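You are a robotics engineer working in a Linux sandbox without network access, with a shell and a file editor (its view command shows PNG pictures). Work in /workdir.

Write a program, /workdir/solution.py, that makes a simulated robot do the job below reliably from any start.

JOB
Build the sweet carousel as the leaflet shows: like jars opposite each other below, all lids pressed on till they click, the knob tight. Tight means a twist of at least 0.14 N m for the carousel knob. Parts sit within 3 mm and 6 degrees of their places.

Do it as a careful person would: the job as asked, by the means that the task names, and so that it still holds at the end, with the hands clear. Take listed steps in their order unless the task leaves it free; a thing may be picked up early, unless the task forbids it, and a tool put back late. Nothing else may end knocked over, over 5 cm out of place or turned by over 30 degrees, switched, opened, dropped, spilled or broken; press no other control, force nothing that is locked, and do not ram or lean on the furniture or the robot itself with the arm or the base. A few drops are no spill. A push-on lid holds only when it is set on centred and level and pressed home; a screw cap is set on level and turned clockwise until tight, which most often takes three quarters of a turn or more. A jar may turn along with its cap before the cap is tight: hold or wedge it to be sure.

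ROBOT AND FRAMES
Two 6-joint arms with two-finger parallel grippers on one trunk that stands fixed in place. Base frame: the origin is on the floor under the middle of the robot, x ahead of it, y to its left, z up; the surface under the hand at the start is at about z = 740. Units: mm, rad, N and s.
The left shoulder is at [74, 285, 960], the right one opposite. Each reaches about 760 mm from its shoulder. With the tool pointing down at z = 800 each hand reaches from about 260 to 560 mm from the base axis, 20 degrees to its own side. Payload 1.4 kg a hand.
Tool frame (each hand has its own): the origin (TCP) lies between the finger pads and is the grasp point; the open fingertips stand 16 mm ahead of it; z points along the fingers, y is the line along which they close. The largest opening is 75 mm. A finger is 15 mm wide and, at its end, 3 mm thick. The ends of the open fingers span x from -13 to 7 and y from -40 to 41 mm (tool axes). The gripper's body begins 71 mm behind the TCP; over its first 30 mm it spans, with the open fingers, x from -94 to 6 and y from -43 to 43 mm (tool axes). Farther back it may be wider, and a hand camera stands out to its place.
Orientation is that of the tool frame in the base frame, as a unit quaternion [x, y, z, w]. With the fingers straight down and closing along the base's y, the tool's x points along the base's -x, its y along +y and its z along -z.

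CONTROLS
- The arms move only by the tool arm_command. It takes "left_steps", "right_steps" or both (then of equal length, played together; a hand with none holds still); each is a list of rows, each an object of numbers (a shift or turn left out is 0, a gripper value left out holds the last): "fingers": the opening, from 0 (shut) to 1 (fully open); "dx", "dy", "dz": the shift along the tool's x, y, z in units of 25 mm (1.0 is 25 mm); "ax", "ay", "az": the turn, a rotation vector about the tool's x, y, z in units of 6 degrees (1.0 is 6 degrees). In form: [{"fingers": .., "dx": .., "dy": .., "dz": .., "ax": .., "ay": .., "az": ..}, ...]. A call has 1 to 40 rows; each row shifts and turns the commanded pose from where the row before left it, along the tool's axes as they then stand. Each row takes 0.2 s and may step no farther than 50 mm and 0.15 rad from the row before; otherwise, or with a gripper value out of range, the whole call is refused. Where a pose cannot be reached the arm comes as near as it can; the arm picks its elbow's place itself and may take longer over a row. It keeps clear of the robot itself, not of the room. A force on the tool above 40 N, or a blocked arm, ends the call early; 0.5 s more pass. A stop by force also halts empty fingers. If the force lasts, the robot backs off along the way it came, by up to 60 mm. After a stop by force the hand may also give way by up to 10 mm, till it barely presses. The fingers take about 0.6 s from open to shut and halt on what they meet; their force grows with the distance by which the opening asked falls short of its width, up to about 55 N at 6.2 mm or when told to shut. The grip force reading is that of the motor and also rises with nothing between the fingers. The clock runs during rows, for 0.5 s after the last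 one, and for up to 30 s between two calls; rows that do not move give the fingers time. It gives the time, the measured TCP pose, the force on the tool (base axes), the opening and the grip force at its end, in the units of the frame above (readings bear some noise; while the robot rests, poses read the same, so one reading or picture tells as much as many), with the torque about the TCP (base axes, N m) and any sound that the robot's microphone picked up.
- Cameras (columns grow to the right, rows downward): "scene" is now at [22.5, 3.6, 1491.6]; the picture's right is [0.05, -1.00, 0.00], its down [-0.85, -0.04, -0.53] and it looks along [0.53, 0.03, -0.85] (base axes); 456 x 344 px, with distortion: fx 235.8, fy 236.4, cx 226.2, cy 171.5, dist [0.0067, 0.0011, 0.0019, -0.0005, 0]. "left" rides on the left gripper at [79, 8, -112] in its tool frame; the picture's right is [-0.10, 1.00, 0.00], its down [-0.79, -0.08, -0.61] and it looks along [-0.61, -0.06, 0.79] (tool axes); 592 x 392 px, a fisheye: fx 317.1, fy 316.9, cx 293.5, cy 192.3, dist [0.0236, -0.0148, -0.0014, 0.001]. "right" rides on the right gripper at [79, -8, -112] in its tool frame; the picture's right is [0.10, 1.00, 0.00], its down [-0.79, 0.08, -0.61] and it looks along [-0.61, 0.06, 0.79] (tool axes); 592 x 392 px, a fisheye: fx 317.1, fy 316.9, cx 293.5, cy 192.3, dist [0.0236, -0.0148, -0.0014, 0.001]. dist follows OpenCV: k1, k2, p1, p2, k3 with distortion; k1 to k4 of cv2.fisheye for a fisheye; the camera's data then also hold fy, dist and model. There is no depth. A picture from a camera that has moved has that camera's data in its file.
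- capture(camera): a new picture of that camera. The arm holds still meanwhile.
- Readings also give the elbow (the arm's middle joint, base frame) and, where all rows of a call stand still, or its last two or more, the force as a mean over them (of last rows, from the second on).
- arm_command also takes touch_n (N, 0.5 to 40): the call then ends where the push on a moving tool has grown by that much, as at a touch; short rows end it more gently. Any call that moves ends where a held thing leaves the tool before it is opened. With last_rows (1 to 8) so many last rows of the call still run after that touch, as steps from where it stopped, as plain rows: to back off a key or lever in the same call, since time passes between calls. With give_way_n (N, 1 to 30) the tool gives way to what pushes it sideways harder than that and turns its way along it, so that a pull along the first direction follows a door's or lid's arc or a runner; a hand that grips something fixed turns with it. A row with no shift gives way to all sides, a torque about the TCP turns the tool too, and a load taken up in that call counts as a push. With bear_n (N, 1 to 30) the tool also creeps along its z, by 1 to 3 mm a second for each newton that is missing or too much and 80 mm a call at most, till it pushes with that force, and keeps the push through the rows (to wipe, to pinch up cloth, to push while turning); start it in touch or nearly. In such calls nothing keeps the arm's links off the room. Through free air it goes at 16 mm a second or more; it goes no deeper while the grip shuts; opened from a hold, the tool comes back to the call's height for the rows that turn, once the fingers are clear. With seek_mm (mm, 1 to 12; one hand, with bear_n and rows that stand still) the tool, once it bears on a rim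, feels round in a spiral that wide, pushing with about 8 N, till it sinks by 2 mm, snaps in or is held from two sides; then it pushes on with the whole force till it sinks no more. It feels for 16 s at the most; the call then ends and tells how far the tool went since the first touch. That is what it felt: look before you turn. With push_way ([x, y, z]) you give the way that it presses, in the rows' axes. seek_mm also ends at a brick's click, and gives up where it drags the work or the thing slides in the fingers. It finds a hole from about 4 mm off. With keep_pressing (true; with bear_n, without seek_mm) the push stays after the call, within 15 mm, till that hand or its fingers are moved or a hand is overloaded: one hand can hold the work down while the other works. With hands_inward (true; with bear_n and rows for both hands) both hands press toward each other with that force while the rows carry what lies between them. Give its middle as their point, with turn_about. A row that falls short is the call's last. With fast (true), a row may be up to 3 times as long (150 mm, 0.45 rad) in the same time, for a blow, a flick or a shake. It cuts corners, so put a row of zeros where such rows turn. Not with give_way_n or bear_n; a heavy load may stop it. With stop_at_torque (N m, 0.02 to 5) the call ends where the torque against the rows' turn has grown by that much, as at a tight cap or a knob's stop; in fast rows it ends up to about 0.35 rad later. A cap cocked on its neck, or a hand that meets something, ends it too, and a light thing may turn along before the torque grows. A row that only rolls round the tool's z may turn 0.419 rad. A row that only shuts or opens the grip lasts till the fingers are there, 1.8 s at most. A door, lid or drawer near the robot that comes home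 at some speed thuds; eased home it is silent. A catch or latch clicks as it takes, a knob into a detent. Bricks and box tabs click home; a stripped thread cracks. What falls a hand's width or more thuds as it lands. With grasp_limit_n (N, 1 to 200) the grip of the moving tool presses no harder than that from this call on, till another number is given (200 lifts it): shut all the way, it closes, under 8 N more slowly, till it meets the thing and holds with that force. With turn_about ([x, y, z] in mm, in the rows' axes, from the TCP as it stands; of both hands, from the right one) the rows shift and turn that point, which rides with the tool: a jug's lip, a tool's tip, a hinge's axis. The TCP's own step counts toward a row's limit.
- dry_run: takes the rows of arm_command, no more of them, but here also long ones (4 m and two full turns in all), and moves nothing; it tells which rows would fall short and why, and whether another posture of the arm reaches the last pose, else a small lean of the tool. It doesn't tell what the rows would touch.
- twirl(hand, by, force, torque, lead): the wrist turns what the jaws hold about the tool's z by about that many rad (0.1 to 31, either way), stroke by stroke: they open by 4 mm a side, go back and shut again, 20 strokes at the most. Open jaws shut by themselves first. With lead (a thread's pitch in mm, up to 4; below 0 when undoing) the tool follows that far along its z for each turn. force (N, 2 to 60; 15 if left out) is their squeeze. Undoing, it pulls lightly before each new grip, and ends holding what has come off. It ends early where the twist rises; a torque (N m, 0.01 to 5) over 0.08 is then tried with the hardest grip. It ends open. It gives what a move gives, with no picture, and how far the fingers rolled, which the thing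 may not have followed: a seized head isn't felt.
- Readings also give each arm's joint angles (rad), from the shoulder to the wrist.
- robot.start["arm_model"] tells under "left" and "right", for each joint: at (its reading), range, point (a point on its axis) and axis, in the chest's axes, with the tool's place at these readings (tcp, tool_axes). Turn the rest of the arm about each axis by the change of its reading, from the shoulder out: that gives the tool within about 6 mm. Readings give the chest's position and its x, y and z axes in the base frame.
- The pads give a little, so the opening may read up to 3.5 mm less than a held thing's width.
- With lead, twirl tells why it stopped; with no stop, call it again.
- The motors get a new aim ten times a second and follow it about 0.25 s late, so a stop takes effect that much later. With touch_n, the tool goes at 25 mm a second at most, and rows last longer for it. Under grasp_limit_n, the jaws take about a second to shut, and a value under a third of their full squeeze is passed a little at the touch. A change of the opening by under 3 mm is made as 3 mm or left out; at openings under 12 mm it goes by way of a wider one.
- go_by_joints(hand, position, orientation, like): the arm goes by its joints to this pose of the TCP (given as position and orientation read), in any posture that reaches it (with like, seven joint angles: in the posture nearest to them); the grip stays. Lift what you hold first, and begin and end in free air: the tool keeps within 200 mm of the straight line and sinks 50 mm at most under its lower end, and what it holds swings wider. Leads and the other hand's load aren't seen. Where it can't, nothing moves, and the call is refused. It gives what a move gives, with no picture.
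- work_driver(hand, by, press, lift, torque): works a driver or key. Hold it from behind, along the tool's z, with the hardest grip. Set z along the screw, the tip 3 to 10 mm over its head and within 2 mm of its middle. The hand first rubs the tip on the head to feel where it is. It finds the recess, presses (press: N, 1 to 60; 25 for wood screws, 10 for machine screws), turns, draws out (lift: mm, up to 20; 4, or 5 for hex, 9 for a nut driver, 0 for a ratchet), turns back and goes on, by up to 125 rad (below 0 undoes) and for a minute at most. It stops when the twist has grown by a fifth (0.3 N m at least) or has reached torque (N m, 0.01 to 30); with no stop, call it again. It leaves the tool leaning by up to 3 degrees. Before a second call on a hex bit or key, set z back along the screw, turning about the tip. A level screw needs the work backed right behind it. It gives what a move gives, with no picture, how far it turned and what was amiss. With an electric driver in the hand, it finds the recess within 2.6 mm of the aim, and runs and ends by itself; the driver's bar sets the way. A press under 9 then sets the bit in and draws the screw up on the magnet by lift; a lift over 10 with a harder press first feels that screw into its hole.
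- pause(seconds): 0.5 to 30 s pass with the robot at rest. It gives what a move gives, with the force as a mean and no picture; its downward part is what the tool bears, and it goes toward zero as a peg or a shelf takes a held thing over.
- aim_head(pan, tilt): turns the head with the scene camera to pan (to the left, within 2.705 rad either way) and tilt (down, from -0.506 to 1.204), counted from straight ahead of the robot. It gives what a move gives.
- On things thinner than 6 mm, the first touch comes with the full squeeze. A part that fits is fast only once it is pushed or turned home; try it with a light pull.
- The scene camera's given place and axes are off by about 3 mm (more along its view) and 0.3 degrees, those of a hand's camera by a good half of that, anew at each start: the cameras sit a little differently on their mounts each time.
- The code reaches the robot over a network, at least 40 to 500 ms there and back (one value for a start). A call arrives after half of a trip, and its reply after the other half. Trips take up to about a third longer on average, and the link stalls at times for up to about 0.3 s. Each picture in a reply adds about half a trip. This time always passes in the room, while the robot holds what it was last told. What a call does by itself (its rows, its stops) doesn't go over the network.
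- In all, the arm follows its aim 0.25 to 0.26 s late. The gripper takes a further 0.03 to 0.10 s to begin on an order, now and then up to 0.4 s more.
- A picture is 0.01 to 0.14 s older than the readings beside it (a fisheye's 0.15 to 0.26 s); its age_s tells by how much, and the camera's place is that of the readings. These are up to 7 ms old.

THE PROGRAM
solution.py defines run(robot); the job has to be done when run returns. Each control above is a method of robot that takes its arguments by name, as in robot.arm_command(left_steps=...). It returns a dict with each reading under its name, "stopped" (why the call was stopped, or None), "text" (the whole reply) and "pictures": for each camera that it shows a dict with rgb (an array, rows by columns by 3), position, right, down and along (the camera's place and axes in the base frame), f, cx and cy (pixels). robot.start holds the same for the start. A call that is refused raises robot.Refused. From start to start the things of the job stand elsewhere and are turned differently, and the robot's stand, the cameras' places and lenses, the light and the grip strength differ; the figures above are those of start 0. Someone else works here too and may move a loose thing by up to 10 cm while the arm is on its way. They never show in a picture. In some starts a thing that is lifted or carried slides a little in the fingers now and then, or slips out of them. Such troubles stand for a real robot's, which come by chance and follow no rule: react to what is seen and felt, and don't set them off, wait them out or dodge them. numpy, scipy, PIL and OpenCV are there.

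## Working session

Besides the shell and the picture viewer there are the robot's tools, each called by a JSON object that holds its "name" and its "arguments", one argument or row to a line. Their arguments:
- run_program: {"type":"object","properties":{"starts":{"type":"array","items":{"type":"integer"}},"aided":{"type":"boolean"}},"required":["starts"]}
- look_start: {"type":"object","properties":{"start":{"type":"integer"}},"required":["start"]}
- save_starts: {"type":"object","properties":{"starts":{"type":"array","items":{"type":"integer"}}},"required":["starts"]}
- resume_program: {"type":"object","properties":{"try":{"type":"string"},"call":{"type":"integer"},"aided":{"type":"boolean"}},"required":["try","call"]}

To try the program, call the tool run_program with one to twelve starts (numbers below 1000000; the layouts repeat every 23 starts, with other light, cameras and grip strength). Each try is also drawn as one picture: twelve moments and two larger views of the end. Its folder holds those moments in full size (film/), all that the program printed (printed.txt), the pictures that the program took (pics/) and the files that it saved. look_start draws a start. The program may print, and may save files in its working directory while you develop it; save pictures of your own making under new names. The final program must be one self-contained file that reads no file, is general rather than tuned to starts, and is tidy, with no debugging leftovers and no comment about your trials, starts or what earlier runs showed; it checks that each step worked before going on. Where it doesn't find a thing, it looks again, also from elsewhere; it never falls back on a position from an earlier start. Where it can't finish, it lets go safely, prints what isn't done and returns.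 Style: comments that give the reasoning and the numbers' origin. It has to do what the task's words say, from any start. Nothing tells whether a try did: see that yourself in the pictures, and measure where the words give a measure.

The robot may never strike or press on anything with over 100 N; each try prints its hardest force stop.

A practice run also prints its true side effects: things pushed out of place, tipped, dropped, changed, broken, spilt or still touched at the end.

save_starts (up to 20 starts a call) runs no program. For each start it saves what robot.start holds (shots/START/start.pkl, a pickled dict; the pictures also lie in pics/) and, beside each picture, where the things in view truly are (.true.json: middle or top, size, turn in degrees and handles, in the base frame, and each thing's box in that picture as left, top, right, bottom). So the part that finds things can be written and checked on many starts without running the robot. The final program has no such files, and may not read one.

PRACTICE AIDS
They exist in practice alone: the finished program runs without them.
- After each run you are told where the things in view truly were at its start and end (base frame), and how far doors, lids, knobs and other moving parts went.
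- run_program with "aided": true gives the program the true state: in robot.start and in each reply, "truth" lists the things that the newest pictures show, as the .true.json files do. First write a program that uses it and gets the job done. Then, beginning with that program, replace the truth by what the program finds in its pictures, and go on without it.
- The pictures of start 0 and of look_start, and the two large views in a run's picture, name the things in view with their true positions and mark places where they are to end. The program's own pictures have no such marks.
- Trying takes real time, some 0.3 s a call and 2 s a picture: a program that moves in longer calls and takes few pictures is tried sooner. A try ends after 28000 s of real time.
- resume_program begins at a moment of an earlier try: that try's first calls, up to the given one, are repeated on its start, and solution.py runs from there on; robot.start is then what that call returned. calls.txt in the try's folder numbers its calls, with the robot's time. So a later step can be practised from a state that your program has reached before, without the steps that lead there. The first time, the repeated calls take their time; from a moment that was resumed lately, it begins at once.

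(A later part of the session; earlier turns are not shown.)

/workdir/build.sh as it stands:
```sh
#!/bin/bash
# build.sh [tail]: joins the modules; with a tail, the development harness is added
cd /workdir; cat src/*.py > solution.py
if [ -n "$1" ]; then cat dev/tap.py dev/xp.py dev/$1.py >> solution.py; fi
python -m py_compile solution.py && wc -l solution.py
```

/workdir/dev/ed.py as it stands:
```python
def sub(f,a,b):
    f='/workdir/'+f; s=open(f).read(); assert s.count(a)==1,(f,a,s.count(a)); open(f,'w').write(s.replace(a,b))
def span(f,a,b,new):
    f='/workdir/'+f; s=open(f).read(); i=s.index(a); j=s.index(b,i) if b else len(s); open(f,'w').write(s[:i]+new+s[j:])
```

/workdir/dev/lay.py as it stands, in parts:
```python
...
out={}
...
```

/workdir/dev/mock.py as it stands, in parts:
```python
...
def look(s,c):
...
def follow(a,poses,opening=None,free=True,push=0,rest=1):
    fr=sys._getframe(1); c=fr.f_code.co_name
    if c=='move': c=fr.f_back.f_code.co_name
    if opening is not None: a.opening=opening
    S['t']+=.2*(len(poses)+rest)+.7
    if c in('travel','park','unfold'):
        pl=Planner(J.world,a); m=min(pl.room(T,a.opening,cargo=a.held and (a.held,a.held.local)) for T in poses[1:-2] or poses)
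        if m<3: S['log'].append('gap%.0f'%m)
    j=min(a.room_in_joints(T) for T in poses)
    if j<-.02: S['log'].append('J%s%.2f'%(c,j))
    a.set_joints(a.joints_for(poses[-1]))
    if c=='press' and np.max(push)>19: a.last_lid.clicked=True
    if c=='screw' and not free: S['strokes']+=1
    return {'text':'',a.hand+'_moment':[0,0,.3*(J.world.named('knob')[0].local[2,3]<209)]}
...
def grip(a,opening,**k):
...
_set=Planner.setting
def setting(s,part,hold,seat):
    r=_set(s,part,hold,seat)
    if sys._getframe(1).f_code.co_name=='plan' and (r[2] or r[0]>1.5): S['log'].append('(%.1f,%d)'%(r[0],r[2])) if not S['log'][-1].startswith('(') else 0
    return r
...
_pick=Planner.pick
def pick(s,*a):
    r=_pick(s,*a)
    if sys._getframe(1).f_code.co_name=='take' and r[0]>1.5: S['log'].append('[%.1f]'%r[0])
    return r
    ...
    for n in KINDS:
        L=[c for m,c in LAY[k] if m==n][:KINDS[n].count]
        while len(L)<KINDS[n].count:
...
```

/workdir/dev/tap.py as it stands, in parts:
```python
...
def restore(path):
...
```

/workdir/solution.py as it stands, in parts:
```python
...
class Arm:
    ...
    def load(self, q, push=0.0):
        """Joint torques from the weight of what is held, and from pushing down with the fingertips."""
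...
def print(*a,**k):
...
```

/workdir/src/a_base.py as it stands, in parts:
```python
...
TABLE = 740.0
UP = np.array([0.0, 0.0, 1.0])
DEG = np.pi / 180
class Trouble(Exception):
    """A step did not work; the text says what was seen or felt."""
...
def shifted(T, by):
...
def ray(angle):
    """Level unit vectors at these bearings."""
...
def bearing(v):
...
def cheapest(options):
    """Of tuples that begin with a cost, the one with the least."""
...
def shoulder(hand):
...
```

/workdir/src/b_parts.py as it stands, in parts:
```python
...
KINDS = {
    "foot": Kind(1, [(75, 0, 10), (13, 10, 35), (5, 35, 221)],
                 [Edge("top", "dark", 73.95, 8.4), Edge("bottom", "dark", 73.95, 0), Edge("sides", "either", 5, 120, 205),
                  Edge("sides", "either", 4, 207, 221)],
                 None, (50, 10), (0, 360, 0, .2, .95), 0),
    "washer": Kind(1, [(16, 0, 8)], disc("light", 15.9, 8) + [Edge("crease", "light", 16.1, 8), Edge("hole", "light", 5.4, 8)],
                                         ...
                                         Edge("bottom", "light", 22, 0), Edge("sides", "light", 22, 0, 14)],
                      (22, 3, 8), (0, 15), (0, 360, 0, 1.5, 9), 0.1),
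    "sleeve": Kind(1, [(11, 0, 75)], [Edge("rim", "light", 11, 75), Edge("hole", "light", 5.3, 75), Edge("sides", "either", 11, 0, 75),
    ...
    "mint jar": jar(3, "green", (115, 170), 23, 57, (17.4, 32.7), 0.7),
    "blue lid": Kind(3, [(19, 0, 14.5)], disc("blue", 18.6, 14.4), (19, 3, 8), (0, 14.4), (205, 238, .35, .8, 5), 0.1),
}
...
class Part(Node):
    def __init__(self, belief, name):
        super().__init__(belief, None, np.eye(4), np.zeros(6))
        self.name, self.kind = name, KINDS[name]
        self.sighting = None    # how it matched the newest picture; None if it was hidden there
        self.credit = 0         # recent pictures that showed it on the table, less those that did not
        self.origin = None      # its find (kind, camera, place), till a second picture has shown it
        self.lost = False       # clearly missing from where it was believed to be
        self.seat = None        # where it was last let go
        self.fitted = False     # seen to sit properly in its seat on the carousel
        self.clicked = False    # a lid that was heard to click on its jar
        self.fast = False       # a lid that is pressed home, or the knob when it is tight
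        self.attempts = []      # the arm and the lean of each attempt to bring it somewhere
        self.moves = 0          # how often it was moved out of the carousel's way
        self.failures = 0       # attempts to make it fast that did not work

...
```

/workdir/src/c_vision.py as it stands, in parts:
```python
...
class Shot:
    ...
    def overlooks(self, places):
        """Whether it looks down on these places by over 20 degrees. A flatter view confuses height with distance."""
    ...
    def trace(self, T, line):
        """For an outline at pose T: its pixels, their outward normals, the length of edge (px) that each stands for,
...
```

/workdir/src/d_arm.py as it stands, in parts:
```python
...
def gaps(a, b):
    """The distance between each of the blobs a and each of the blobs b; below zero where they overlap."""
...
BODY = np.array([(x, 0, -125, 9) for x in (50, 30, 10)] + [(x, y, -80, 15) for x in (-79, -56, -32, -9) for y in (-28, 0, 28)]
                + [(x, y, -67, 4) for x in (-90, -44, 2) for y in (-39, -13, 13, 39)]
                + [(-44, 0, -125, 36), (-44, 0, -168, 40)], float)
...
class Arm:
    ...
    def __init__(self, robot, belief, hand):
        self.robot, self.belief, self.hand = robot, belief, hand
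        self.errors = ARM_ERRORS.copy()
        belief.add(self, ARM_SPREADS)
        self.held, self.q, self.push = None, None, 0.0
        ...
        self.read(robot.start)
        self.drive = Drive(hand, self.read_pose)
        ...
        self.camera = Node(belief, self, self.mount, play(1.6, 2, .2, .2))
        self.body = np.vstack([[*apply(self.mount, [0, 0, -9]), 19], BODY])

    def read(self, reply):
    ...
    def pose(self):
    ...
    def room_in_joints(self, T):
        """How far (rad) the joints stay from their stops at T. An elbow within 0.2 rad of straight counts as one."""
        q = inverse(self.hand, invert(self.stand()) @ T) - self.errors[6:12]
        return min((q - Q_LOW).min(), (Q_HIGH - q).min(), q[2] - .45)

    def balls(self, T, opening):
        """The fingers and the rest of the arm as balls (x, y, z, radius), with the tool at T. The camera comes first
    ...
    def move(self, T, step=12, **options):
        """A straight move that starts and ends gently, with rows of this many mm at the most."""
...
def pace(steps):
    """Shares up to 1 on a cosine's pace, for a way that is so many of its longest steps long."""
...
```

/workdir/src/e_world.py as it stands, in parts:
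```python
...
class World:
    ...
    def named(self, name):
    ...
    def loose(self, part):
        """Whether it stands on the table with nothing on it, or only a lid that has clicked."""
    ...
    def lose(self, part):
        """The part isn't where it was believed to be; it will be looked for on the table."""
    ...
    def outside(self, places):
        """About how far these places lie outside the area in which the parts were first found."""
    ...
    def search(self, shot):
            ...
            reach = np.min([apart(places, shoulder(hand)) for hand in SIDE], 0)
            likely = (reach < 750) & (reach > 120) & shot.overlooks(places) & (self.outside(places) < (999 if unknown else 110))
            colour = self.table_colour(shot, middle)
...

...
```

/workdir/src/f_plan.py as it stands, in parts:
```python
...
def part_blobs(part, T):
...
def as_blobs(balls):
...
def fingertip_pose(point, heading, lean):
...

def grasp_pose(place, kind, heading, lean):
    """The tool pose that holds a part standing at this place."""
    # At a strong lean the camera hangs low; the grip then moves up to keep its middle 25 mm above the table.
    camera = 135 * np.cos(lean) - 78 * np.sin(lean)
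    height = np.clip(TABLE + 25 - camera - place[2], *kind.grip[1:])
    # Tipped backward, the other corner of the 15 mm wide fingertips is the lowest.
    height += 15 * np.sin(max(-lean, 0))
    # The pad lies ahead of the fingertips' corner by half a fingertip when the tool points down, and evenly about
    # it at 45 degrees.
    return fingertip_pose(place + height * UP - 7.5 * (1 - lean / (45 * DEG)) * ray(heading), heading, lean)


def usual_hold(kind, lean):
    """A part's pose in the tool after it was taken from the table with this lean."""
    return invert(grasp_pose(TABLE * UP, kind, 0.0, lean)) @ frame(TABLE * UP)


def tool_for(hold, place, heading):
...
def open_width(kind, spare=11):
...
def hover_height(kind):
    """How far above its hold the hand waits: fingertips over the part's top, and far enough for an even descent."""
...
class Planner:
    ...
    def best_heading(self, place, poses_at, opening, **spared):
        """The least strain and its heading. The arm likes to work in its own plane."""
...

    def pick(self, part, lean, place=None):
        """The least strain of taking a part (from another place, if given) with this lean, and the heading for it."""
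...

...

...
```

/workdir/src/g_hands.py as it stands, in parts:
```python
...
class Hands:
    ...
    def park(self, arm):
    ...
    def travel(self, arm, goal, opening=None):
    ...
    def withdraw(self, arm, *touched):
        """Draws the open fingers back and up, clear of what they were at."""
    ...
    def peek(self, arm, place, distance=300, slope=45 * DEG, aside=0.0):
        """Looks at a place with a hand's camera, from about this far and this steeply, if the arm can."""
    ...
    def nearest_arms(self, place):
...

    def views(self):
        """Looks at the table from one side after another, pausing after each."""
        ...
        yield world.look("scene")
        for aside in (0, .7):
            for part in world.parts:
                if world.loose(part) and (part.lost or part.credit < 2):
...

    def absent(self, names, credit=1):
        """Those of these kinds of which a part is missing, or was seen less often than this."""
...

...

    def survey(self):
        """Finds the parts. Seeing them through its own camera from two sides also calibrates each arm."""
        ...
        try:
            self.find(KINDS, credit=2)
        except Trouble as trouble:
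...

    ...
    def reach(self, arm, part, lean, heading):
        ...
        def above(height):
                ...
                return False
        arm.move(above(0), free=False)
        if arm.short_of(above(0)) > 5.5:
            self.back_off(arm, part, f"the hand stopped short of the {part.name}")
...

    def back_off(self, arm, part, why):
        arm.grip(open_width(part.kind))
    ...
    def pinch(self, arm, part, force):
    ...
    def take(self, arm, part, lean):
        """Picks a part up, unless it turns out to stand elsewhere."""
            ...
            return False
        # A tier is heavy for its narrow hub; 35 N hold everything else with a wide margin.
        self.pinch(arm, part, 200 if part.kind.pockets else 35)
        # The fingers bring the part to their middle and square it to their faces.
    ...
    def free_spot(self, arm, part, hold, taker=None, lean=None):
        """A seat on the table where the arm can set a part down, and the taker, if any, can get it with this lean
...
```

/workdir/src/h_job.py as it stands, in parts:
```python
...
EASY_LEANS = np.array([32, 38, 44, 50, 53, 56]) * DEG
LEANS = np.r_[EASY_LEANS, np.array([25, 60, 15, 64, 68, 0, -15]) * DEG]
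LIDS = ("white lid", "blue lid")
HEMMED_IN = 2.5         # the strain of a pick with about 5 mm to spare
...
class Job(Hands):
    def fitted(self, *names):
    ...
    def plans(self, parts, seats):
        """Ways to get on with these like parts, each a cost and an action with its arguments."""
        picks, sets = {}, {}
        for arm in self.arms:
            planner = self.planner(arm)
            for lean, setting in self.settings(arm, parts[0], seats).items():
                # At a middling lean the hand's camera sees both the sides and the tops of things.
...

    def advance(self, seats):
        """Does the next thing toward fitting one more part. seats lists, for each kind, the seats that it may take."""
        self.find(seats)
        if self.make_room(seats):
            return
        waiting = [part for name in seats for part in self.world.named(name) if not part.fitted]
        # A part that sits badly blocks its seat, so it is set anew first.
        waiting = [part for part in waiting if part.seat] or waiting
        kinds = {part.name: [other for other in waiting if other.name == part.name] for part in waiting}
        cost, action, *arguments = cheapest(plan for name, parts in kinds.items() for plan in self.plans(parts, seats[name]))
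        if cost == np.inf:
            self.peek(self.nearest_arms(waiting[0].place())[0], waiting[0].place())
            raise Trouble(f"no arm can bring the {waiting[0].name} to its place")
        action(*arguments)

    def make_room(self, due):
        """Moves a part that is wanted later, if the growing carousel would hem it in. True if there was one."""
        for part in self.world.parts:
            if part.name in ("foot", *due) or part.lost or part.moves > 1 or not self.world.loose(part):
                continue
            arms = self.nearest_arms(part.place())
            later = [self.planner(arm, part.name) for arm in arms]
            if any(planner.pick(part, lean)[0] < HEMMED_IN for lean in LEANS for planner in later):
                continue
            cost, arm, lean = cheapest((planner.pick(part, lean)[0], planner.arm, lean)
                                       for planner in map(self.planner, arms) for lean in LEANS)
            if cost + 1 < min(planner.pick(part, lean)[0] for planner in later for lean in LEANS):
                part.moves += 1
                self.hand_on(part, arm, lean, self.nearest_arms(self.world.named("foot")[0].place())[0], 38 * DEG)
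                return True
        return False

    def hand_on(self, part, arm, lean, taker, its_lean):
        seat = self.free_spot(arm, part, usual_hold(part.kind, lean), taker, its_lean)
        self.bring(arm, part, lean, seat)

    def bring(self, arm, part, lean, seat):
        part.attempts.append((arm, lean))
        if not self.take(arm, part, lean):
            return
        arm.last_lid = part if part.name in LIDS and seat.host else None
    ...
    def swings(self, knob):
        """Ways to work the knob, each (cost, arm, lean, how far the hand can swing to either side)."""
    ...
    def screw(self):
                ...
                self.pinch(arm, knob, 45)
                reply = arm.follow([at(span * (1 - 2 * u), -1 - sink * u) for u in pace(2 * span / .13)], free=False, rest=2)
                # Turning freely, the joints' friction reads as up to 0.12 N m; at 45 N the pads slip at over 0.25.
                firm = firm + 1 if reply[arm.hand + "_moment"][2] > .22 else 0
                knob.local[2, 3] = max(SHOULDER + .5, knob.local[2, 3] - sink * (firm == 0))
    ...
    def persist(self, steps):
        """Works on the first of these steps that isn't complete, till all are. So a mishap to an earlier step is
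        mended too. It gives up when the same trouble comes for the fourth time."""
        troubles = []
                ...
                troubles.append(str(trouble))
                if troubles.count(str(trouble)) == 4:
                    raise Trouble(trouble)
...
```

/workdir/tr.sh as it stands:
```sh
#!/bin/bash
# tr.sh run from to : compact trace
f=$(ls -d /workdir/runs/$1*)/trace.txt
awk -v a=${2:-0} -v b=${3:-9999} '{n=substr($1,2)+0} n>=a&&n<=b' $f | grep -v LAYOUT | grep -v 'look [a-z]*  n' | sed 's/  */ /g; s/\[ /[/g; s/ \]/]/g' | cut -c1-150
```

```bash
cd /workdir && sed -n '/^def main/,$p' runs/020_start20/solution.py | head -40 | cut -c1-220; cat runs/020_start20/trace.txt | tail -15 | cut -c1-200; python - <<'E'
import pickle
LAY=pickle.load(open('/workdir/dev/layouts.pkl','rb'))
for s in (20,14): print(s,[(n,c.astype(int).tolist()) for n,c in LAY[s] if c[0]>480])
E
ls shots/20 shots/20/pics
```

```text
def main(robot):
    J=TAP.job=Job(robot); J.survey(); checkpoint(J,'0'); w=J.world
    E=np.array([min((p.place()[:2]-t['centre'][:2] for p in w.named(NAME[t['name']])),key=np.linalg.norm,default=(99,99)) for t in robot.start['truth']])
    print(len(w.parts),np.median(E,0),np.abs(E-np.median(E,0)).max(1),[(p.name,p.place()[:2].round()) for p in w.parts if p.name in('blue lid','knob')])
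    best=(-99,)
    for arm in J.arms:
        pl=J.planner(arm); pl.blobs,pl.owners=pl.but(('table',)),[o for o in pl.owners if o!='table']
        for p in grid(w.middle,500,30):
            if cv2.pointPolygonTest(J.area,tuple(p[:2]),False)<0: continue
            hd=bearing(p-shoulder(arm.hand)); Ts=[fingertip_pose(p+h*UP,hd,l*DEG) for l,h in((62,5),(72,30))]
            if min(map(arm.room_in_joints,Ts))>.1 and cv2.pointPolygonTest(J.area,tuple((p-170*ray(hd))[:2]),False)>0: best=max(best,(min(pl.room(T,20) for T in Ts),arm.hand,tuple(p),hd))
    print(best); _,hand,p,hd=best; arm=w.arms[hand]; p=np.array(p)
    for l in (62,72):
        c=133*np.cos(l*DEG)-76*np.sin(l*DEG); at=lambda h:fingertip_pose(p+(h-c)*UP,hd,l*DEG)
        J.travel(arm,at(70),20); arm.move(at(35)); w.look(hand)
        for h in (24,18,13,8,3):
            arm.move(at(h),free=False); T=arm.pose(); TAP.say(l,h,'lens z %.1f'%(arm.camera.place()[2]-TABLE),'tip %.1f'%(apply(T,FINGERTIP)[2]-TABLE),'lean %.1f'%(180-tilt(T)/DEG))
        w.look(hand); TAP.say('lens z %.1f'%(arm.camera.place()[2]-TABLE))
        arm.move(at(70))
    other=[a for a in J.arms if a is not arm][0]
    T=fingertip_pose(np.r_[380,-60*SIDE[hand]-40,1040],np.pi/2*SIDE[hand]*.5,50*DEG); J.travel(arm,T,75); w.look('scene')
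    pickle.dump((arm.pose(),w.scene.pose(),arm.balls(arm.pose(),75)),open('pose.pkl','wb'))
[20 67s] 62 18 lens z 23.4 tip 26.0 lean 62.5
[21 69s] 62 13 lens z 17.5 tip 19.1 lean 62.1
[22 71s] 62 8 lens z 17.6 tip 19.9 lean 62.4
[23 72s] 62 3 lens z 17.2 tip 20.9 lean 63.0
[24 72s]   look left mj1:0.0/0 n 5
[24 72s] lens z 17.0
[28 79s]   look left wl3:0.6/0 mj1:0.0/0! n 4
[29 81s] 72 24 lens z 27.4 tip 55.2 lean 71.8
[30 82s] 72 18 lens z 24.0 tip 52.9 lean 72.3
[31 84s] 72 13 lens z 19.6 tip 48.2 lean 72.1
[32 86s] 72 8 lens z 19.7 tip 49.4 lean 72.6
[33 87s] 72 3 lens z 19.0 tip 50.2 lean 73.2
[34 87s]   look left wl1:0.6/5 n 5
[34 87s] lens z 20.2
[37 96s]   look scene  n 16
20 [('foot', [524, 93]), ('large tier', [555, 431]), ('lemon jar', [622, -36]), ('grape jar', [641, -137]), ('lemon jar', [612, -218]), ('mint jar', [562, -311]), ('sleeve', [603, 207]), ('white lid', [535, -176]), ('white lid', [516, -387]), ('blue lid', [747, 112])]
14 [('foot', [493, -15]), ('large tier', [515, 402]), ('lemon jar', [616, -121]), ('grape jar', [615, -223]), ('lemon jar', [606, -429]), ('grape jar', [550, -339]), ('mint jar', [495, -175]), ('mint jar', [510, -256]), ('sleeve', [614, 67]), ('white lid', [502, -463]), ('lemon jar', [670, -126])]
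shots/20:
pics
start.pkl

shots/20/pics:
000_left.json
000_left.png
000_left.true.json
000_right.json
000_right.png
000_right.true.json
000_scene.json
000_scene.png
000_scene.true.json
```

```bash
cd /workdir && cat > /tmp/e.py <<'E'
from ed import *
span('src/f_plan.py','def grasp_pose(','def usual_hold(','''def grasp_pose(place, kind, heading, lean):
    """The tool pose that holds a part standing at this place."""
    radius, usual, highest = kind.grip
    # The camera's middle is 156 mm from the fingertips, and level with them at a lean of 60 degrees. As it sinks,
    # the grip moves up to keep it 25 mm above the table, or at least 20.5.
    limit = 60 * DEG - np.arcsin(max((TABLE + 20.5 - place[2] - highest) / 156, -1))
    # The pad lies ahead of the fingertips' corner by half a fingertip when the tool points down, and evenly about it
    # at 45 degrees. Where no more lean is to be had, the last bit of reach comes from pinching short of the middle.
    ahead = 7.5 * (lean / (45 * DEG) - 1) if lean <= limit else -radius / 3
    lean = min(lean, limit)
    height = np.clip(TABLE + 25 - 156 * np.sin(60 * DEG - lean) - place[2], usual, highest)
    # Tipped backward, the other corner of the 15 mm wide fingertips is the lowest.
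    height += 15 * np.sin(max(-lean, 0))
    return fingertip_pose(place + height * UP + ahead * ray(heading), heading, lean)


''')
sub('src/d_arm.py','[0, 0, -9]), 19], BODY])','[0, 0, -9]), 17], BODY])')
sub('src/d_arm.py','An elbow within 0.2 rad of straight counts as one.','An elbow within 0.16 rad of straight counts as one.')
sub('src/d_arm.py','q[2] - .45)','q[2] - .4)')
sub('src/b_parts.py','(22, 3, 8), (0, 15)','(22, 3, 10), (0, 15)')
sub('src/b_parts.py','(19, 3, 8), (0, 14.4)','(19, 3, 10), (0, 14.4)')
sub('src/h_job.py','[25, 60, 15, 64, 68, 0, -15]','[25, 60, 15, 64, 68, 72, 0, -15]')
span('src/f_plan.py','    def pick(self','    def setting(','''    def pick(self, part, lean, place=None, gone=()):
        """The least strain of taking a part (from another place, if given) with this lean, and the heading for it."""
        gone, place = (gone, part.place()) if place is None else ((part,), place)

        def poses(heading):
            T = grasp_pose(place, part.kind, heading, lean)
            return [T, shifted(T, hover_height(part.kind) * UP)]
        return self.best_heading(place, poses, open_width(part.kind), touched=(part, "table"), gone=gone)

''')
span('src/h_job.py','    def advance(','    def hand_on(','''    def advance(self, seats):
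        """Does the next thing toward fitting one more part. seats lists, for each kind, the seats that it may take."""
        self.find(seats)
        if any(self.make_room(part) for part in self.movable() if part.name not in seats):
            return
        waiting = [part for name in seats for part in self.world.named(name) if not part.fitted]
        # A part that sits badly blocks its seat, so it is set anew first.
        waiting = [part for part in waiting if part.seat] or waiting
        kinds = {part.name: [other for other in waiting if other.name == part.name] for part in waiting}
        cost, action, *arguments = cheapest(plan for name, parts in kinds.items() for plan in self.plans(parts, seats[name]))
        if cost < np.inf:
            action(*arguments)
        elif not self.clear_way(waiting[0]):
            self.peek(self.nearest_arms(waiting[0].place())[0], waiting[0].place())
            raise Trouble(f"no arm can bring the {waiting[0].name} to its place")

    def movable(self):
        """The parts that may be stood elsewhere on the table for a while; none is moved more than twice."""
        return [part for part in self.world.parts if part.kind.grip and self.world.loose(part) and not part.lost and part.moves < 2]

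    def easiest_pick(self, part, *until, gone=()):
        """The least strain of taking a part, with the heading, the arm and the lean for it."""
        return cheapest((*planner.pick(part, lean, gone=gone), planner.arm, lean)
                        for planner in (self.planner(arm, *until) for arm in self.arms) for lean in LEANS)

    def make_room(self, part):
        """Moves a part that is wanted later, if the growing carousel would hem it in. True if something was moved."""
        later = [self.planner(arm, part.name) for arm in self.nearest_arms(part.place())]
        if any(planner.pick(part, lean)[0] < HEMMED_IN for lean in LEANS for planner in later):
            return False
        now, later = self.easiest_pick(part)[0], self.easiest_pick(part, part.name)[0]
        return self.move_aside(part) if now + 1 < later else later == np.inf and self.clear_way(part)

    def clear_way(self, part):
        """Moves the neighbour that is most in the way of taking a part, if it is the neighbours that prevent it."""
        others = [other for other in self.movable() if other is not part]
        strain, heading, arm, lean = self.easiest_pick(part, gone=others)
        if strain + 1 >= self.easiest_pick(part)[0]:
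            return False
        hand = as_blobs(np.vstack(arm.balls(grasp_pose(part.place(), part.kind, heading, lean), open_width(part.kind))))
        return self.move_aside(min(others, key=lambda other: gaps(hand, np.array(part_blobs(other, other.pose()))).min()))

    def move_aside(self, part):
        strain, _, arm, lean = self.easiest_pick(part)
        if strain < np.inf:
            self.hand_on(part, arm, lean, self.nearest_arms(self.world.named("foot")[0].place())[0], 38 * DEG)
        return strain < np.inf

''')
sub('src/h_job.py','''        seat = self.free_spot(arm, part, usual_hold(part.kind, lean), taker, its_lean)
''','''        part.moves += 1
        seat = self.free_spot(arm, part, usual_hold(part.kind, lean), taker, its_lean)
''')
sub('src/b_parts.py',"# how often it was moved out of the carousel's way","# how often it was stood elsewhere on the table")
span('src/g_hands.py','        for aside in (0, .7):\n            for part in world.parts:','        for arm in self.arms:\n            self.park(arm)\n        yield world.look','''        for aside, part in itertools.product((0, .7), world.parts):
            if part.lost:
                yield self.peek_at(part, aside)
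''')
sub('src/g_hands.py','''    def views(self):''','''    def peek_at(self, part, aside):
        return self.peek(self.nearest_arms(part.place())[0], part.place(), 260, 55 * DEG, aside)

    def views(self):''')
span('src/g_hands.py','    def absent(','    def survey(','''    def absent(self, names):
        """Those of these kinds of which a part is missing, or has shown in just one picture."""
        return [name for name in names if KINDS[name].count > sum(
            not part.lost and not part.origin for part in self.world.named(name))]

    def find(self, names):
        """Looks about till all parts of these kinds are known."""
        world, views = self.world, self.views()
        while self.absent(names):
            if next(views, self) is self:
                world.ghosts.clear()
                raise Trouble("can't find the " + ", ".join(self.absent(names)))
            # A find that no closer look bears out would keep the real part from being looked for.
            for part in [part for part in world.parts if part.name in names]:
                for aside in (0, .7):
                    if part.origin:
                        self.peek_at(part, aside)
                if part.origin:
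                    world.lose(part)

''')
sub('src/g_hands.py','self.find(KINDS, credit=2)','self.find(KINDS)')
sub('src/e_world.py','(reach < 750) & (reach > 120) & shot.overlooks(places) & (self.outside(places) < (999 if unknown else 110))','(reach < 800) & (reach > 120) & shot.overlooks(places) & (self.outside(places) < (999 if unknown else 130))')
sub('src/g_hands.py','''        # A tier is heavy for its narrow hub; 35 N hold everything else with a wide margin.
        self.pinch(arm, part, 200 if part.kind.pockets else 35)''','''        # A tier is heavy for its narrow hub; 35 N hold everything else with a wide margin. At full stretch the pads
        # meet a part short of its middle, where a hard grip would squeeze it away.
        self.pinch(arm, part, 200 if part.kind.pockets else 35 if lean < 58 * DEG else 15)''')
E
PYTHONPATH=dev python /tmp/e.py; sed -i 's/def pick(s,\*a):/def pick(s,*a,**k):/; s/r=_pick(s,\*a)/r=_pick(s,*a,**k)/; s/np.max(push)>19/np.max(push)>16/' dev/mock.py; sed -i "s/L=\[c for m,c in LAY\[k\] if m==n\]/L=[c for m,c in LAY[k] if m==n and c[0]>50]/" dev/mock.py
export OMP_NUM_THREADS=1; (python dev/mock.py 20 > /tmp/m1.txt 2>&1 &  python dev/mock.py 14 > /tmp/m2.txt 2>&1; wait); cat /tmp/m1.txt /tmp/m2.txt; ./tr.sh 030_start13 345 600 | grep -v "look\|inspect" | awk '/stroke/{printf "%s/%s ",$4,$NF; next} {print}' | cut -c1-900 | head -20
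```

```text
20 t1122 l130 s22 cpu66 blL56> [3.5] (3.2,0) wR50 (3.3,80) ltL56 gjR44 ljR44 ljL50 T-136 gjR38 wlR38 PR25/22N wlL38 PL30/23N wlR44 T180 PL30/23N wlR38 PR25/22N sL50 stL38 kL38 mjR38 mjL38 T-104 mjR38 blR38 PR35/19N blL44 PL25/26N T-120 blR38 PR35/19N
14 t1107 l129 s22 cpu78 kR60> [1.6] wR50 (3.2,80) ltL56 ljR38 gjR44 T110 gjR38 ljR44 wlR38 PR30/23N wlL38 PL35/20N wlR44 T-180 PL35/20N wlR32 PR30/23N sL53 stL38 kR38 Jwithdraw-0.17 Jpark-0.06 mjR38 mjL44 T-114 mjR38 blR38 PR25/26N blL44 PL25/25N T-120 blR32 PR25/26N
[345 769s] fitted st0 [0.4 -0.6 0.] tilt 0.3 share 0.98 err[2. 3.4 0.] t0
[345 769s] PRINT Done the small tier
[345 769s] CHECKPOINT 6
[345 769s] bring left kk0[254 213 740] 38 seat[497 212 957]
[345 769s] reach left kk0[254 213 740] 38 -76
[363 800s] in [-0.9 -0. -0.2]
[363 800s] lower [-0.2 0. -0.2] hd 0 q3 1.65
[363 800s] start_thread left seat[498 212 957]
[367 808s] fitted kk0 [-0.2 -0.6 -0.8] tilt 1.1 share 0.87 
0.03/217.0 0.01/216.5 0.00/216.1 -0.02/215.7 0.03/215.3 0.05/214.9 0.03/214.4 0.03/214.0 0.02/213.6 0.02/213.2 0.05/212.8 0.00/212.4 0.06/211.9 0.03/211.5 0.06/211.1 0.08/210.7 0.01/210.2 0.21/209.8 0.14/209.8 0.14/209.4 0.19/208.9 0.31/208.5 0.19/208.5 0.20/208.5 0.19/208.5 0.20/208.5 0.24/208.5 0.18/208.5 0.24/208.5 0.18/208.5 0.22/208.5 0.25/208.5 0.18/208.5 0.20/208.5 0.18/208.5 0.22/208.5 [486 1307s] PRINT Trying again, as the knob turns without getting tight.
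[488 1308s] spin st0 -1
0.27/208.7 0.25/208.7 [498 1338s] spin st0 -0
[498 1338s] fitted kk0 [-0.4 0.2 0.2] tilt 2.0 share 0.82 
[498 1338s] PRINT Done the knob
[498 1338s] CHECKPOINT 7
[498 1338s] bring left mj0[399 69 740] 38 seat[446 224 892]
[498 1338s] reach left mj0[399 69 740] 38 -34
[516 1368s] in [0.9 -0.1 -0.5]
[516 1368s] lower [0.2 -0.1 -0.6] hd -0 q3 2.06
[519 1371s] fitted mj0 [-0.1 -0.5 1.1] tilt 1.0 share 0.98 err[0.5 3.4 0.7] t1
```

```bash
cd /workdir && cat > dev/knob.py <<'E'
import pickle,glob,sys,re,numpy as np
for run in sorted(sum((glob.glob(f'/workdir/runs/{p}*') for p in sys.argv[1:]),[])):
    try: L=pickle.load(open(run+'/log.pkl','rb'))
    except Exception: continue
    txt=open(run+'/trace.txt').read(); c=[int(m) for m in re.findall(r'\[(\d+) \d+s\]\s+stroke',txt)]
    if not c: continue
    h='left' if 'left_steps' in L[c[0]][1] else 'right'
    M=np.array([L[i][2][h+'_moment'][2] for i in c]); G=[L[i][2][h+'_gripper_force'] for i in c]; W=[L[i][2][h+'_gripper_width'] for i in c]
    full=max(r.get(h+'_gripper_force',0) for n,k,r in L)
    q=L[c[-1]][2][h+'_orientation']; lean=np.degrees(np.arccos(-(1-2*(q[0]**2+q[1]**2))))
    fy=[x['yaw'] for n,k,r in L[c[0]-8:c[-1]+30] for x in r.get('truth') or [] if 'foot' in x['name']]
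    print(run[14:],h[0],len(c),'lean %.0f'%lean,'rows',len(L[c[0]][1][h+'_steps']),'free %.2f max %.2f'%(np.median(M[:12]),M[:12].max()),'last',M[-5:].tolist(),'G %.0f/%.0f W %.1f'%(G[-1],full,W[-1]),'foot',fy[0],fy[-1])
E
python dev/knob.py 028 030; ./tr.sh 030_start11 345 720 | grep -v "look\|inspect" | awk '/stroke/{printf "%s ",$4; next} {print}' | cut -c1-600 | grep -A8 start_thread
```

```text
028_start1 l 19 lean 53 rows 28 free 0.05 max 0.08 last [0.05, 0.06, 0.03, 0.31, 0.28] G 40/60 W 26.8 foot -95.0 -95.0
028_start4 l 20 lean 60 rows 28 free 0.05 max 0.09 last [0.03, 0.01, 0.21, 0.26, 0.28] G 43/54 W 26.9 foot -83.0 -84.0
028_start6 l 23 lean 60 rows 24 free 0.04 max 0.07 last [0.03, 0.08, 0.05, 0.37, 0.36] G 45/52 W 26.9 foot -88.0 -88.0
028_start7 l 19 lean 54 rows 28 free 0.03 max 0.07 last [0.0, 0.03, -0.01, 0.37, 0.4] G 42/54 W 26.7 foot -85.0 -85.0
030_start0 r 19 lean 61 rows 28 free 0.06 max 0.07 last [0.05, 0.03, 0.02, 0.24, 0.25] G 43/43 W 26.9 foot -87.0 -87.0
030_start10 l 19 lean 55 rows 28 free 0.01 max 0.07 last [0.08, 0.01, 0.05, 0.36, 0.24] G 40/61 W 26.8 foot -90.0 -90.0
030_start11 l 91 lean 55 rows 28 free 0.05 max 0.09 last [0.24, 0.2, 0.18, 0.23, 0.23] G 42/56 W 26.8 foot -45.0 -48.0
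030_start12 l 24 lean 59 rows 28 free 0.02 max 0.07 last [0.21, 0.28, 0.18, 0.29, 0.27] G 41/54 W 26.5 foot -93.0 -93.0
030_start13 l 38 lean 53 rows 28 free 0.03 max 0.05 last [0.2, 0.18, 0.22, 0.27, 0.25] G 41/54 W 26.7 foot -90.0 -90.0
030_start15 l 24 lean 62 rows 28 free 0.04 max 0.09 last [0.18, 0.22, 0.18, 0.24, 0.25] G 40/54 W 26.9 foot -94.0 -94.0
030_start2 l 20 lean 61 rows 28 free 0.02 max 0.09 last [0.04, 0.03, 0.21, 0.27, 0.3] G 40/58 W 27.0 foot -88.0 -88.0
030_start8 l 19 lean 54 rows 28 free 0.05 max 0.08 last [0.05, 0.07, 0.03, 0.43, 0.42] G 39/59 W 26.6 foot -90.0 -90.0
030_start9 l 19 lean 59 rows 28 free 0.03 max 0.09 last [0.01, 0.04, 0.06, 0.32, 0.29] G 43/56 W 27.0 foot -89.0 -89.0
[389 905s] start_thread left seat[404 475 957]
[393 913s] fitted kk0 [0.5 -0.6 -1.3] tilt 1.1 share 0.91 
0.02 0.05 0.09 -0.03 0.06 0.05 0.05 0.06 0.01 0.03 0.03 0.05 0.05 0.04 0.04 0.06 0.02 0.20 0.23 0.18 0.34 0.19 0.22 0.18 0.21 0.16 0.15 0.23 0.18 0.18 0.19 0.19 0.17 0.18 0.24 0.18 [512 1444s] PRINT Trying again, as the knob turns without getting tight.
[514 1446s] spin st0 -1
0.14 0.19 0.22 0.21 0.14 0.19 0.20 0.19 0.23 0.15 0.20 0.21 0.14 0.18 0.18 0.13 0.14 0.17 0.20 0.22 0.18 0.18 0.18 0.12 0.15 0.26 0.21 0.18 0.14 0.20 0.19 0.21 0.18 0.22 0.22 0.23 [631 1967s] PRINT Trying again, as the knob turns without getting tight.
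[633 1969s] spin st0 -1
0.26 0.19 0.17 0.17 0.22 0.22 0.16 0.16 0.23 0.20 0.16 0.20 0.22 0.20 0.24 0.20 0.18 0.23 0.23 [697 2244s] spin st0 -0
[697 2244s] fitted kk0 [-0.3 -0.6 0.1] tilt 0.2 share 0.72 
[697 2244s] PRINT Done the knob
```

```bash
cd /workdir && cat > dev/t15.py <<'E'
def main(robot):
    job=TAP.job=restore('/workdir/runs/030_start13/ck_7.pkl')
    for a in job.arms: a.push=0.
    knob=job.fitted('knob')[0]; world=job.world
    cost, arm, lean, span = cheapest(job.swings(knob)); own=bearing(knob.place()-shoulder(arm.hand)); opening=open_width(knob.kind,6); h=arm.hand
    def at(angle,height=0,deep=0): return shifted(grasp_pose(knob.place()+height*UP,knob.kind,own+angle,lean),deep*ray(own+angle))
    job.travel(arm,shifted(at(span,25),-15*ray(own+span)),opening); world.look(h); arm.move(at(span))
    P=builtins.print
    for force,deep,steps in ((45,0,8),(200,0,8),(200,8,8),(200,0,1),(200,8,1),(45,0,1)):
        arm.move(at(span,0,deep)); r=arm.grip(0,grasp_limit_n=force); out=['%.2f|'%r[h+'_moment'][2]]
        for k in range(steps):
            r=arm.follow([at(span*(1-2*(k+u)/steps),-1,deep) for u in pace(2*span/steps/.13)],free=False,rest=0); out.append('%.2f'%r[h+'_moment'][2])
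        g=r[h+'_gripper_force']
        r=arm.grip(0); out.append('rest %.2f'%r[h+'_moment'][2])
        r=arm.grip(opening); out.append('open %.2f'%r[h+'_moment'][2])
        r=arm.follow([at(u*2*span-span) for u in pace(2*span/.145)]); out.append('back %.2f'%r[h+'_moment'][2])
        P(force,deep,'G',g,*out)
    r=arm.follow([at(span*(1-2*u)) for u in pace(2*span/.145)]); P('empty',r[h+'_moment'][2],span/DEG,lean/DEG)
    job.withdraw(arm,knob)
E
./build.sh t15
```

```text
2242 solution.py
```

{"name": "resume_program", "arguments": {
  "try": "030_start13",
  "call": 498,
  "aided": true
}}

```text
start 13: the program ran to its end; ended at 1398 s after 37 calls; force stops 0; side effects: none; picture: runs/037_start13/film.png
truly, at the start (base frame, mm): carousel foot middle [495.0, 209.0, 850.0], turned -90.0 degrees; nylon washer middle [387.0, 142.0, 744.0], turned -174.0 degrees; large carousel tier middle [466.0, 567.0, 755.0], turned -102.0 degrees; lemon drop jar middle [541.0, 85.0, 774.0], turned -95.0 degrees; grape drop jar middle [313.0, -109.0, 774.0], turned -2.0 degrees; lemon drop jar middle [611.0, -296.0, 774.0], turned 56.0 degrees; grape drop jar middle [443.0, -217.0, 774.0], turned -58.0 degrees; small carousel tier middle [325.0, 368.0, 770.0], turned -90.0 degrees; mint drop jar middle [466.0, 55.0, 768.0], turned -92.0 degrees; mint drop jar middle [396.0, 66.0, 768.0], turned 173.0 degrees; mint drop jar middle [527.0, -201.0, 768.0], turned -23.0 degrees; spindle sleeve middle [346.0, 207.0, 777.0], turned -12.0 degrees; large jar lid middle [573.0, -98.0, 747.0], turned -97.0 degrees; large jar lid middle [481.0, -34.0, 747.0], turned 44.0 degrees; large jar lid middle [397.0, -80.0, 747.0], turned -154.0 degrees; large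 jar lid middle [496.0, -121.0, 747.0], turned -16.0 degrees
truly, at the end (base frame, mm): large carousel tier middle [492.0, 206.0, 798.0], turned 126.0 degrees; grape drop jar middle [482.0, 144.0, 820.0], turned 62.0 degrees; lemon drop jar middle [430.0, 217.0, 820.0], turned 117.0 degrees; small carousel tier middle [492.0, 205.0, 918.0], turned -152.0 degrees; mint drop jar middle [466.0, 55.0, 768.0], turned -92.0 degrees; mint drop jar middle [396.0, 66.0, 768.0], turned 173.0 degrees; mint drop jar middle [527.0, -201.0, 768.0], turned -23.0 degrees; large jar lid middle [482.0, 144.0, 855.0], turned -8.0 degrees; large jar lid middle [430.0, 217.0, 854.0], turned 135.0 degrees; small jar lid middle [290.0, -31.0, 747.0], turned -76.0 degrees; small jar lid middle [334.0, -185.0, 747.0], turned 142.0 degrees; small jar lid middle [280.0, 98.0, 747.0], turned -156.0 degrees; carousel knob middle [492.0, 206.0, 965.0], turned -27.0 degrees; sweet carousel leaflet middle [731.0, -7.0, 873.0], turned -93.0 degrees; pizza box leaflet middle [701.0, 470.0, 873.0], turned 90.0 degrees
45 0 G 41.3 0.05| 0.40 0.30 0.42 0.33 0.34 0.40 0.46 0.29 rest 0.15 open 0.04 back -0.02
200 0 G 54.1 -0.02| 0.35 0.56 0.70 0.34 0.44 0.48 0.32 0.48 rest 0.28 open 0.05 back 0.01
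Traceback (most recent call last):
  File "solution.py", line 2162, in run
    try: main(TAP)
         ~~~~^^^^^
  File "solution.py", line 2235, in main
    r=arm.follow([at(span*(1-2*(k+u)/steps),-1,deep) for u in pace(2*span/steps/.13)],free=False,rest=0); out.append('%.2f'%r[h+'_moment'][2])
  File "solution.py", line 2204, in follow
    r=_follow(a,poses,opening,free,push,rest); c=sys._getframe(1).f_code.co_name
  File "solution.py", line 828, in follow
    reply = self.send(aims + aims[-1:] * rest, opening)
  File "solution.py", line 814, in send
    raise Trouble(f"the {self.hand} arm was stopped: {reply['stopped']}")
<run_path>.Trouble: the left arm was stopped: stopped in row 4 (left hand): the held thing left the tool; the commanded pose is now the measured one
```

```bash
cd /workdir && cat > /tmp/e.py <<'E'
from ed import *
span('src/h_job.py','''                reply = arm.follow([at(span * (1 - 2 * u)''','''                firm = firm + 1''','''                # The stroke ends before it has slowed down, as the twist in the pads relaxes within a second.
                reply = arm.follow([at(span * (1 - 2 * u), -1 - sink * u) for u in pace(2 * span / .13)[:-3]], free=False, rest=0)
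                # Turning freely, the joints' friction reads as up to 0.1 N m; at 45 N the pads slip at about 0.3.
''')
E
PYTHONPATH=dev python /tmp/e.py; ./tr.sh 030_start11 322 360 | cut -c1-130;  ./tr.sh 030_start11 722 735 | cut -c1-130; ./tr.sh 030_start11 796 806 | cut -c1-130;  python /tmp/q.py 030_start11 727 729 | cut -c1-200; python /tmp/q.py 030_start11 800 802 | cut -c1-200;  ./tr.sh 030_start15 96 104 | cut -c1-130;python /tmp/q.py 030_start15 99 101 | cut -c1-200
```

```text
[322 768s] fitted ss0 [-0.4 -0. 0.3] tilt 0.9 share 0.95 err[-0.7 0.4 0.8] t0
[322 768s] PRINT Done the sleeve
[322 768s] CHECKPOINT 5
[322 768s] bring left st0[190 511 740] 25 seat[403 475 888]
[322 768s] reach left st0[190 511 740] 25 99
[326 780s] look left st0:0.8/0*64 n 6
[326 780s] bring left st0[126 498 740] 15 seat[403 475 888]
[326 780s] reach left st0[126 498 740] 15 113
[335 801s] look left st0:0.0/3 n 3
[336 801s] look scene st0:0.0/3 n 15
[336 801s] inspect [-1.3 -2.4 106.] sd 0.90 tilt 0.1 err[-3.3 -0.8 2.] t25 err[0. 0.5 0.5] t0
[336 801s] lower [-1.3 -2.4 106.] hd 0 q3 1.08
[337 803s] PRINT Once more, as the small tier doesn't show in the hand.
[339 805s] look left st0:0.0/4 n 3
[340 805s] look scene st0:0.7/7*20 n 16
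[340 805s] inspect [17.5 7.8 109.6] sd 1.13 tilt 31.7 err[-0.6 1.2 3.1] t25 err[0. 0.5 0.5] t0
[340 805s] lower [17.5 7.8 109.6] hd -0 q3 1.09
[341 808s] PRINT Once more, as the small tier can't be set down as it is held.
[341 808s] lower [17.4 7.8 109.4] hd -0 q3 1.09
[342 809s] PRINT Trying again, as the small tier can't be set down as it is held.
[345 817s] look left st0:0.0/0 ff0:0.6/3 n 3
[346 817s] look scene st0:0.5/0 n 18
[346 817s] inspect [-0.3 3.6 29.4] sd 0.00 tilt 0.7 err[-0.5 1.3 1.4] t5 
[348 821s] lower [-1.8 -2.4 5.6] hd 0 q3 1.63
[350 826s] bring left st0[147 585 740] 38 seat[403 474 888]
[350 826s] reach left st0[147 585 740] 38 42
[352 832s] look left wl3:0.6/0 n 12
[359 849s] look left st0:0.6/3 n 3
[360 849s] look scene st0:0.9/0 n 17
[360 849s] inspect [-1.3 -1.2 101.9] sd 0.43 tilt 0.2 err[-0.1 1.6 -0.1] t0 err[0.2 0.6 0.5] t0
[724 2301s] spin st0 -0
[724 2301s] fitted mj1 [0.3 -0.4 0.1] tilt 0.2 share 1.00 err[-1.1 -1. 0.6] t1
[724 2301s] bring left mj0[740 265 740] 50 seat[351 489 892]
[724 2301s] reach left mj0[740 265 740] 50 -3
[731 2321s] PRINT Trying again, as the hand stopped short of the mint jar.
[731 2321s] bring left mj2[300 638 740] 38 seat[351 489 892]
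[731 2321s] reach left mj2[300 638 740] 38 55
[734 2335s] look left ff0:0.0/0 lj1:0.0/0 mj2:0.8/9 n 8
[797 2474s] spin st0 -1
[797 2474s] fitted mj2 [-0.2 0. -0.] tilt 0.2 share 0.95 err[-0.4 0. 0.6] t0
[797 2474s] bring left bl2[721 182 740] 50 seat[365 513 941]
[797 2474s] reach left bl2[721 182 740] 50 -10
[804 2492s] PRINT Trying again, as the hand stopped short of the blue lid.
[804 2492s] bring left bl2[721 182 740] 50 seat[365 513 941]
[804 2492s] reach left bl2[721 182 740] 50 -10
727 l 7 [735.  265.7 825.8] aim- [20.7  1.  22.6] dq [  -2.5  191.9 -480.3  304.7    3.6    8.7] q [ 2.5 70.5 41.3 17.7 88.4 -0.4] F [-5.  -0.6  0.8] w 68.4
728 capture {'camera': 'left'}
729 l 7 [741.3 267.9 790.5] aim- [18.9  3.2 20.4] dq [  -4.3  177.1 -446.6  280.5    7.     6. ] q [ 2.3 75.7 39.4 13.9 88.5 -0.2] F [-2.   0.4  0.9] w 68.4
800 l 9 [717.6 186.1 787.5] aim- [19.5  1.3 22.7] dq [  -5.1  175.  -456.9  298.5    7.3    5.9] q [ 9.5 70.7 49.9  9.1 88.6 -0.4] F [-6.9  1.7  1.1] w 60.2
801 capture {'camera': 'left'}
802 l 5 [721.  185.4 767.6] aim- [19.   0.6 19.4] dq [  -4.6  155.3 -406.9  267.1    4.5    4.2] q [ 9.5 73.5 49.3  6.  88.6 -0.3] F [-1.1  0.6  1. ] w 60.2
[103 229s] PRINT Trying again, as the hand stopped short of the lemon jar.
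[103 229s] bring left lj0[589 277 740] 44 seat[588 211 787]
[103 229s] reach left lj0[589 277 740] 44 -67
99 r 11 [648.3 -92.3 832. ] aim- [ 0.5  2.4 -6. ] dq [  5.3  21.8 -23.9  11.2   8.5   8. ] q [ 14.8  58.5  61.7  15.6  65.7 -27.6] F [-4.1 -1.5  0.3] w 74.9
100 capture {'camera': 'right'}
101 r 8 [646.  -91.6 780.3] aim- [ 1.   2.4 -4. ] dq [  5.5  10.3  -1.  -16.3   9.1   4.3] q [ 14.9  63.9  62.8  10.3  65.7 -27.3] F [-4.6 -2.4  1. ] w 74.9
```

```bash
cd /workdir && cat > /tmp/e.py <<'E'
from ed import *
span('src/g_hands.py','''        arm.move(above(0), free=False)
        if arm.short_of''','''    def back_off(''','''        allowance = np.zeros(3)
        for _ in range(3):
            arm.move(shifted(above(0), allowance), free=False)
            miss = (above(0) - arm.pose())[:3, 3]
            if np.linalg.norm(miss) < 4.5:
                return True
            if np.linalg.norm(miss) > 10:
                break
            # Far out, the joints' friction alone makes the hand miss by some millimetres, partly alike each time.
            allowance += .6 * miss
            arm.move(above(hover_height(kind)))
        self.back_off(arm, part, f"the hand stopped short of the {part.name}")

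''')
sub('src/h_job.py','comes for the fourth time','comes for the fifth time')
sub('src/h_job.py','troubles.count(str(trouble)) == 4','troubles.count(str(trouble)) == 5')
E
PYTHONPATH=dev python /tmp/e.py; ./build.sh t8
```

```text
2233 solution.py
```

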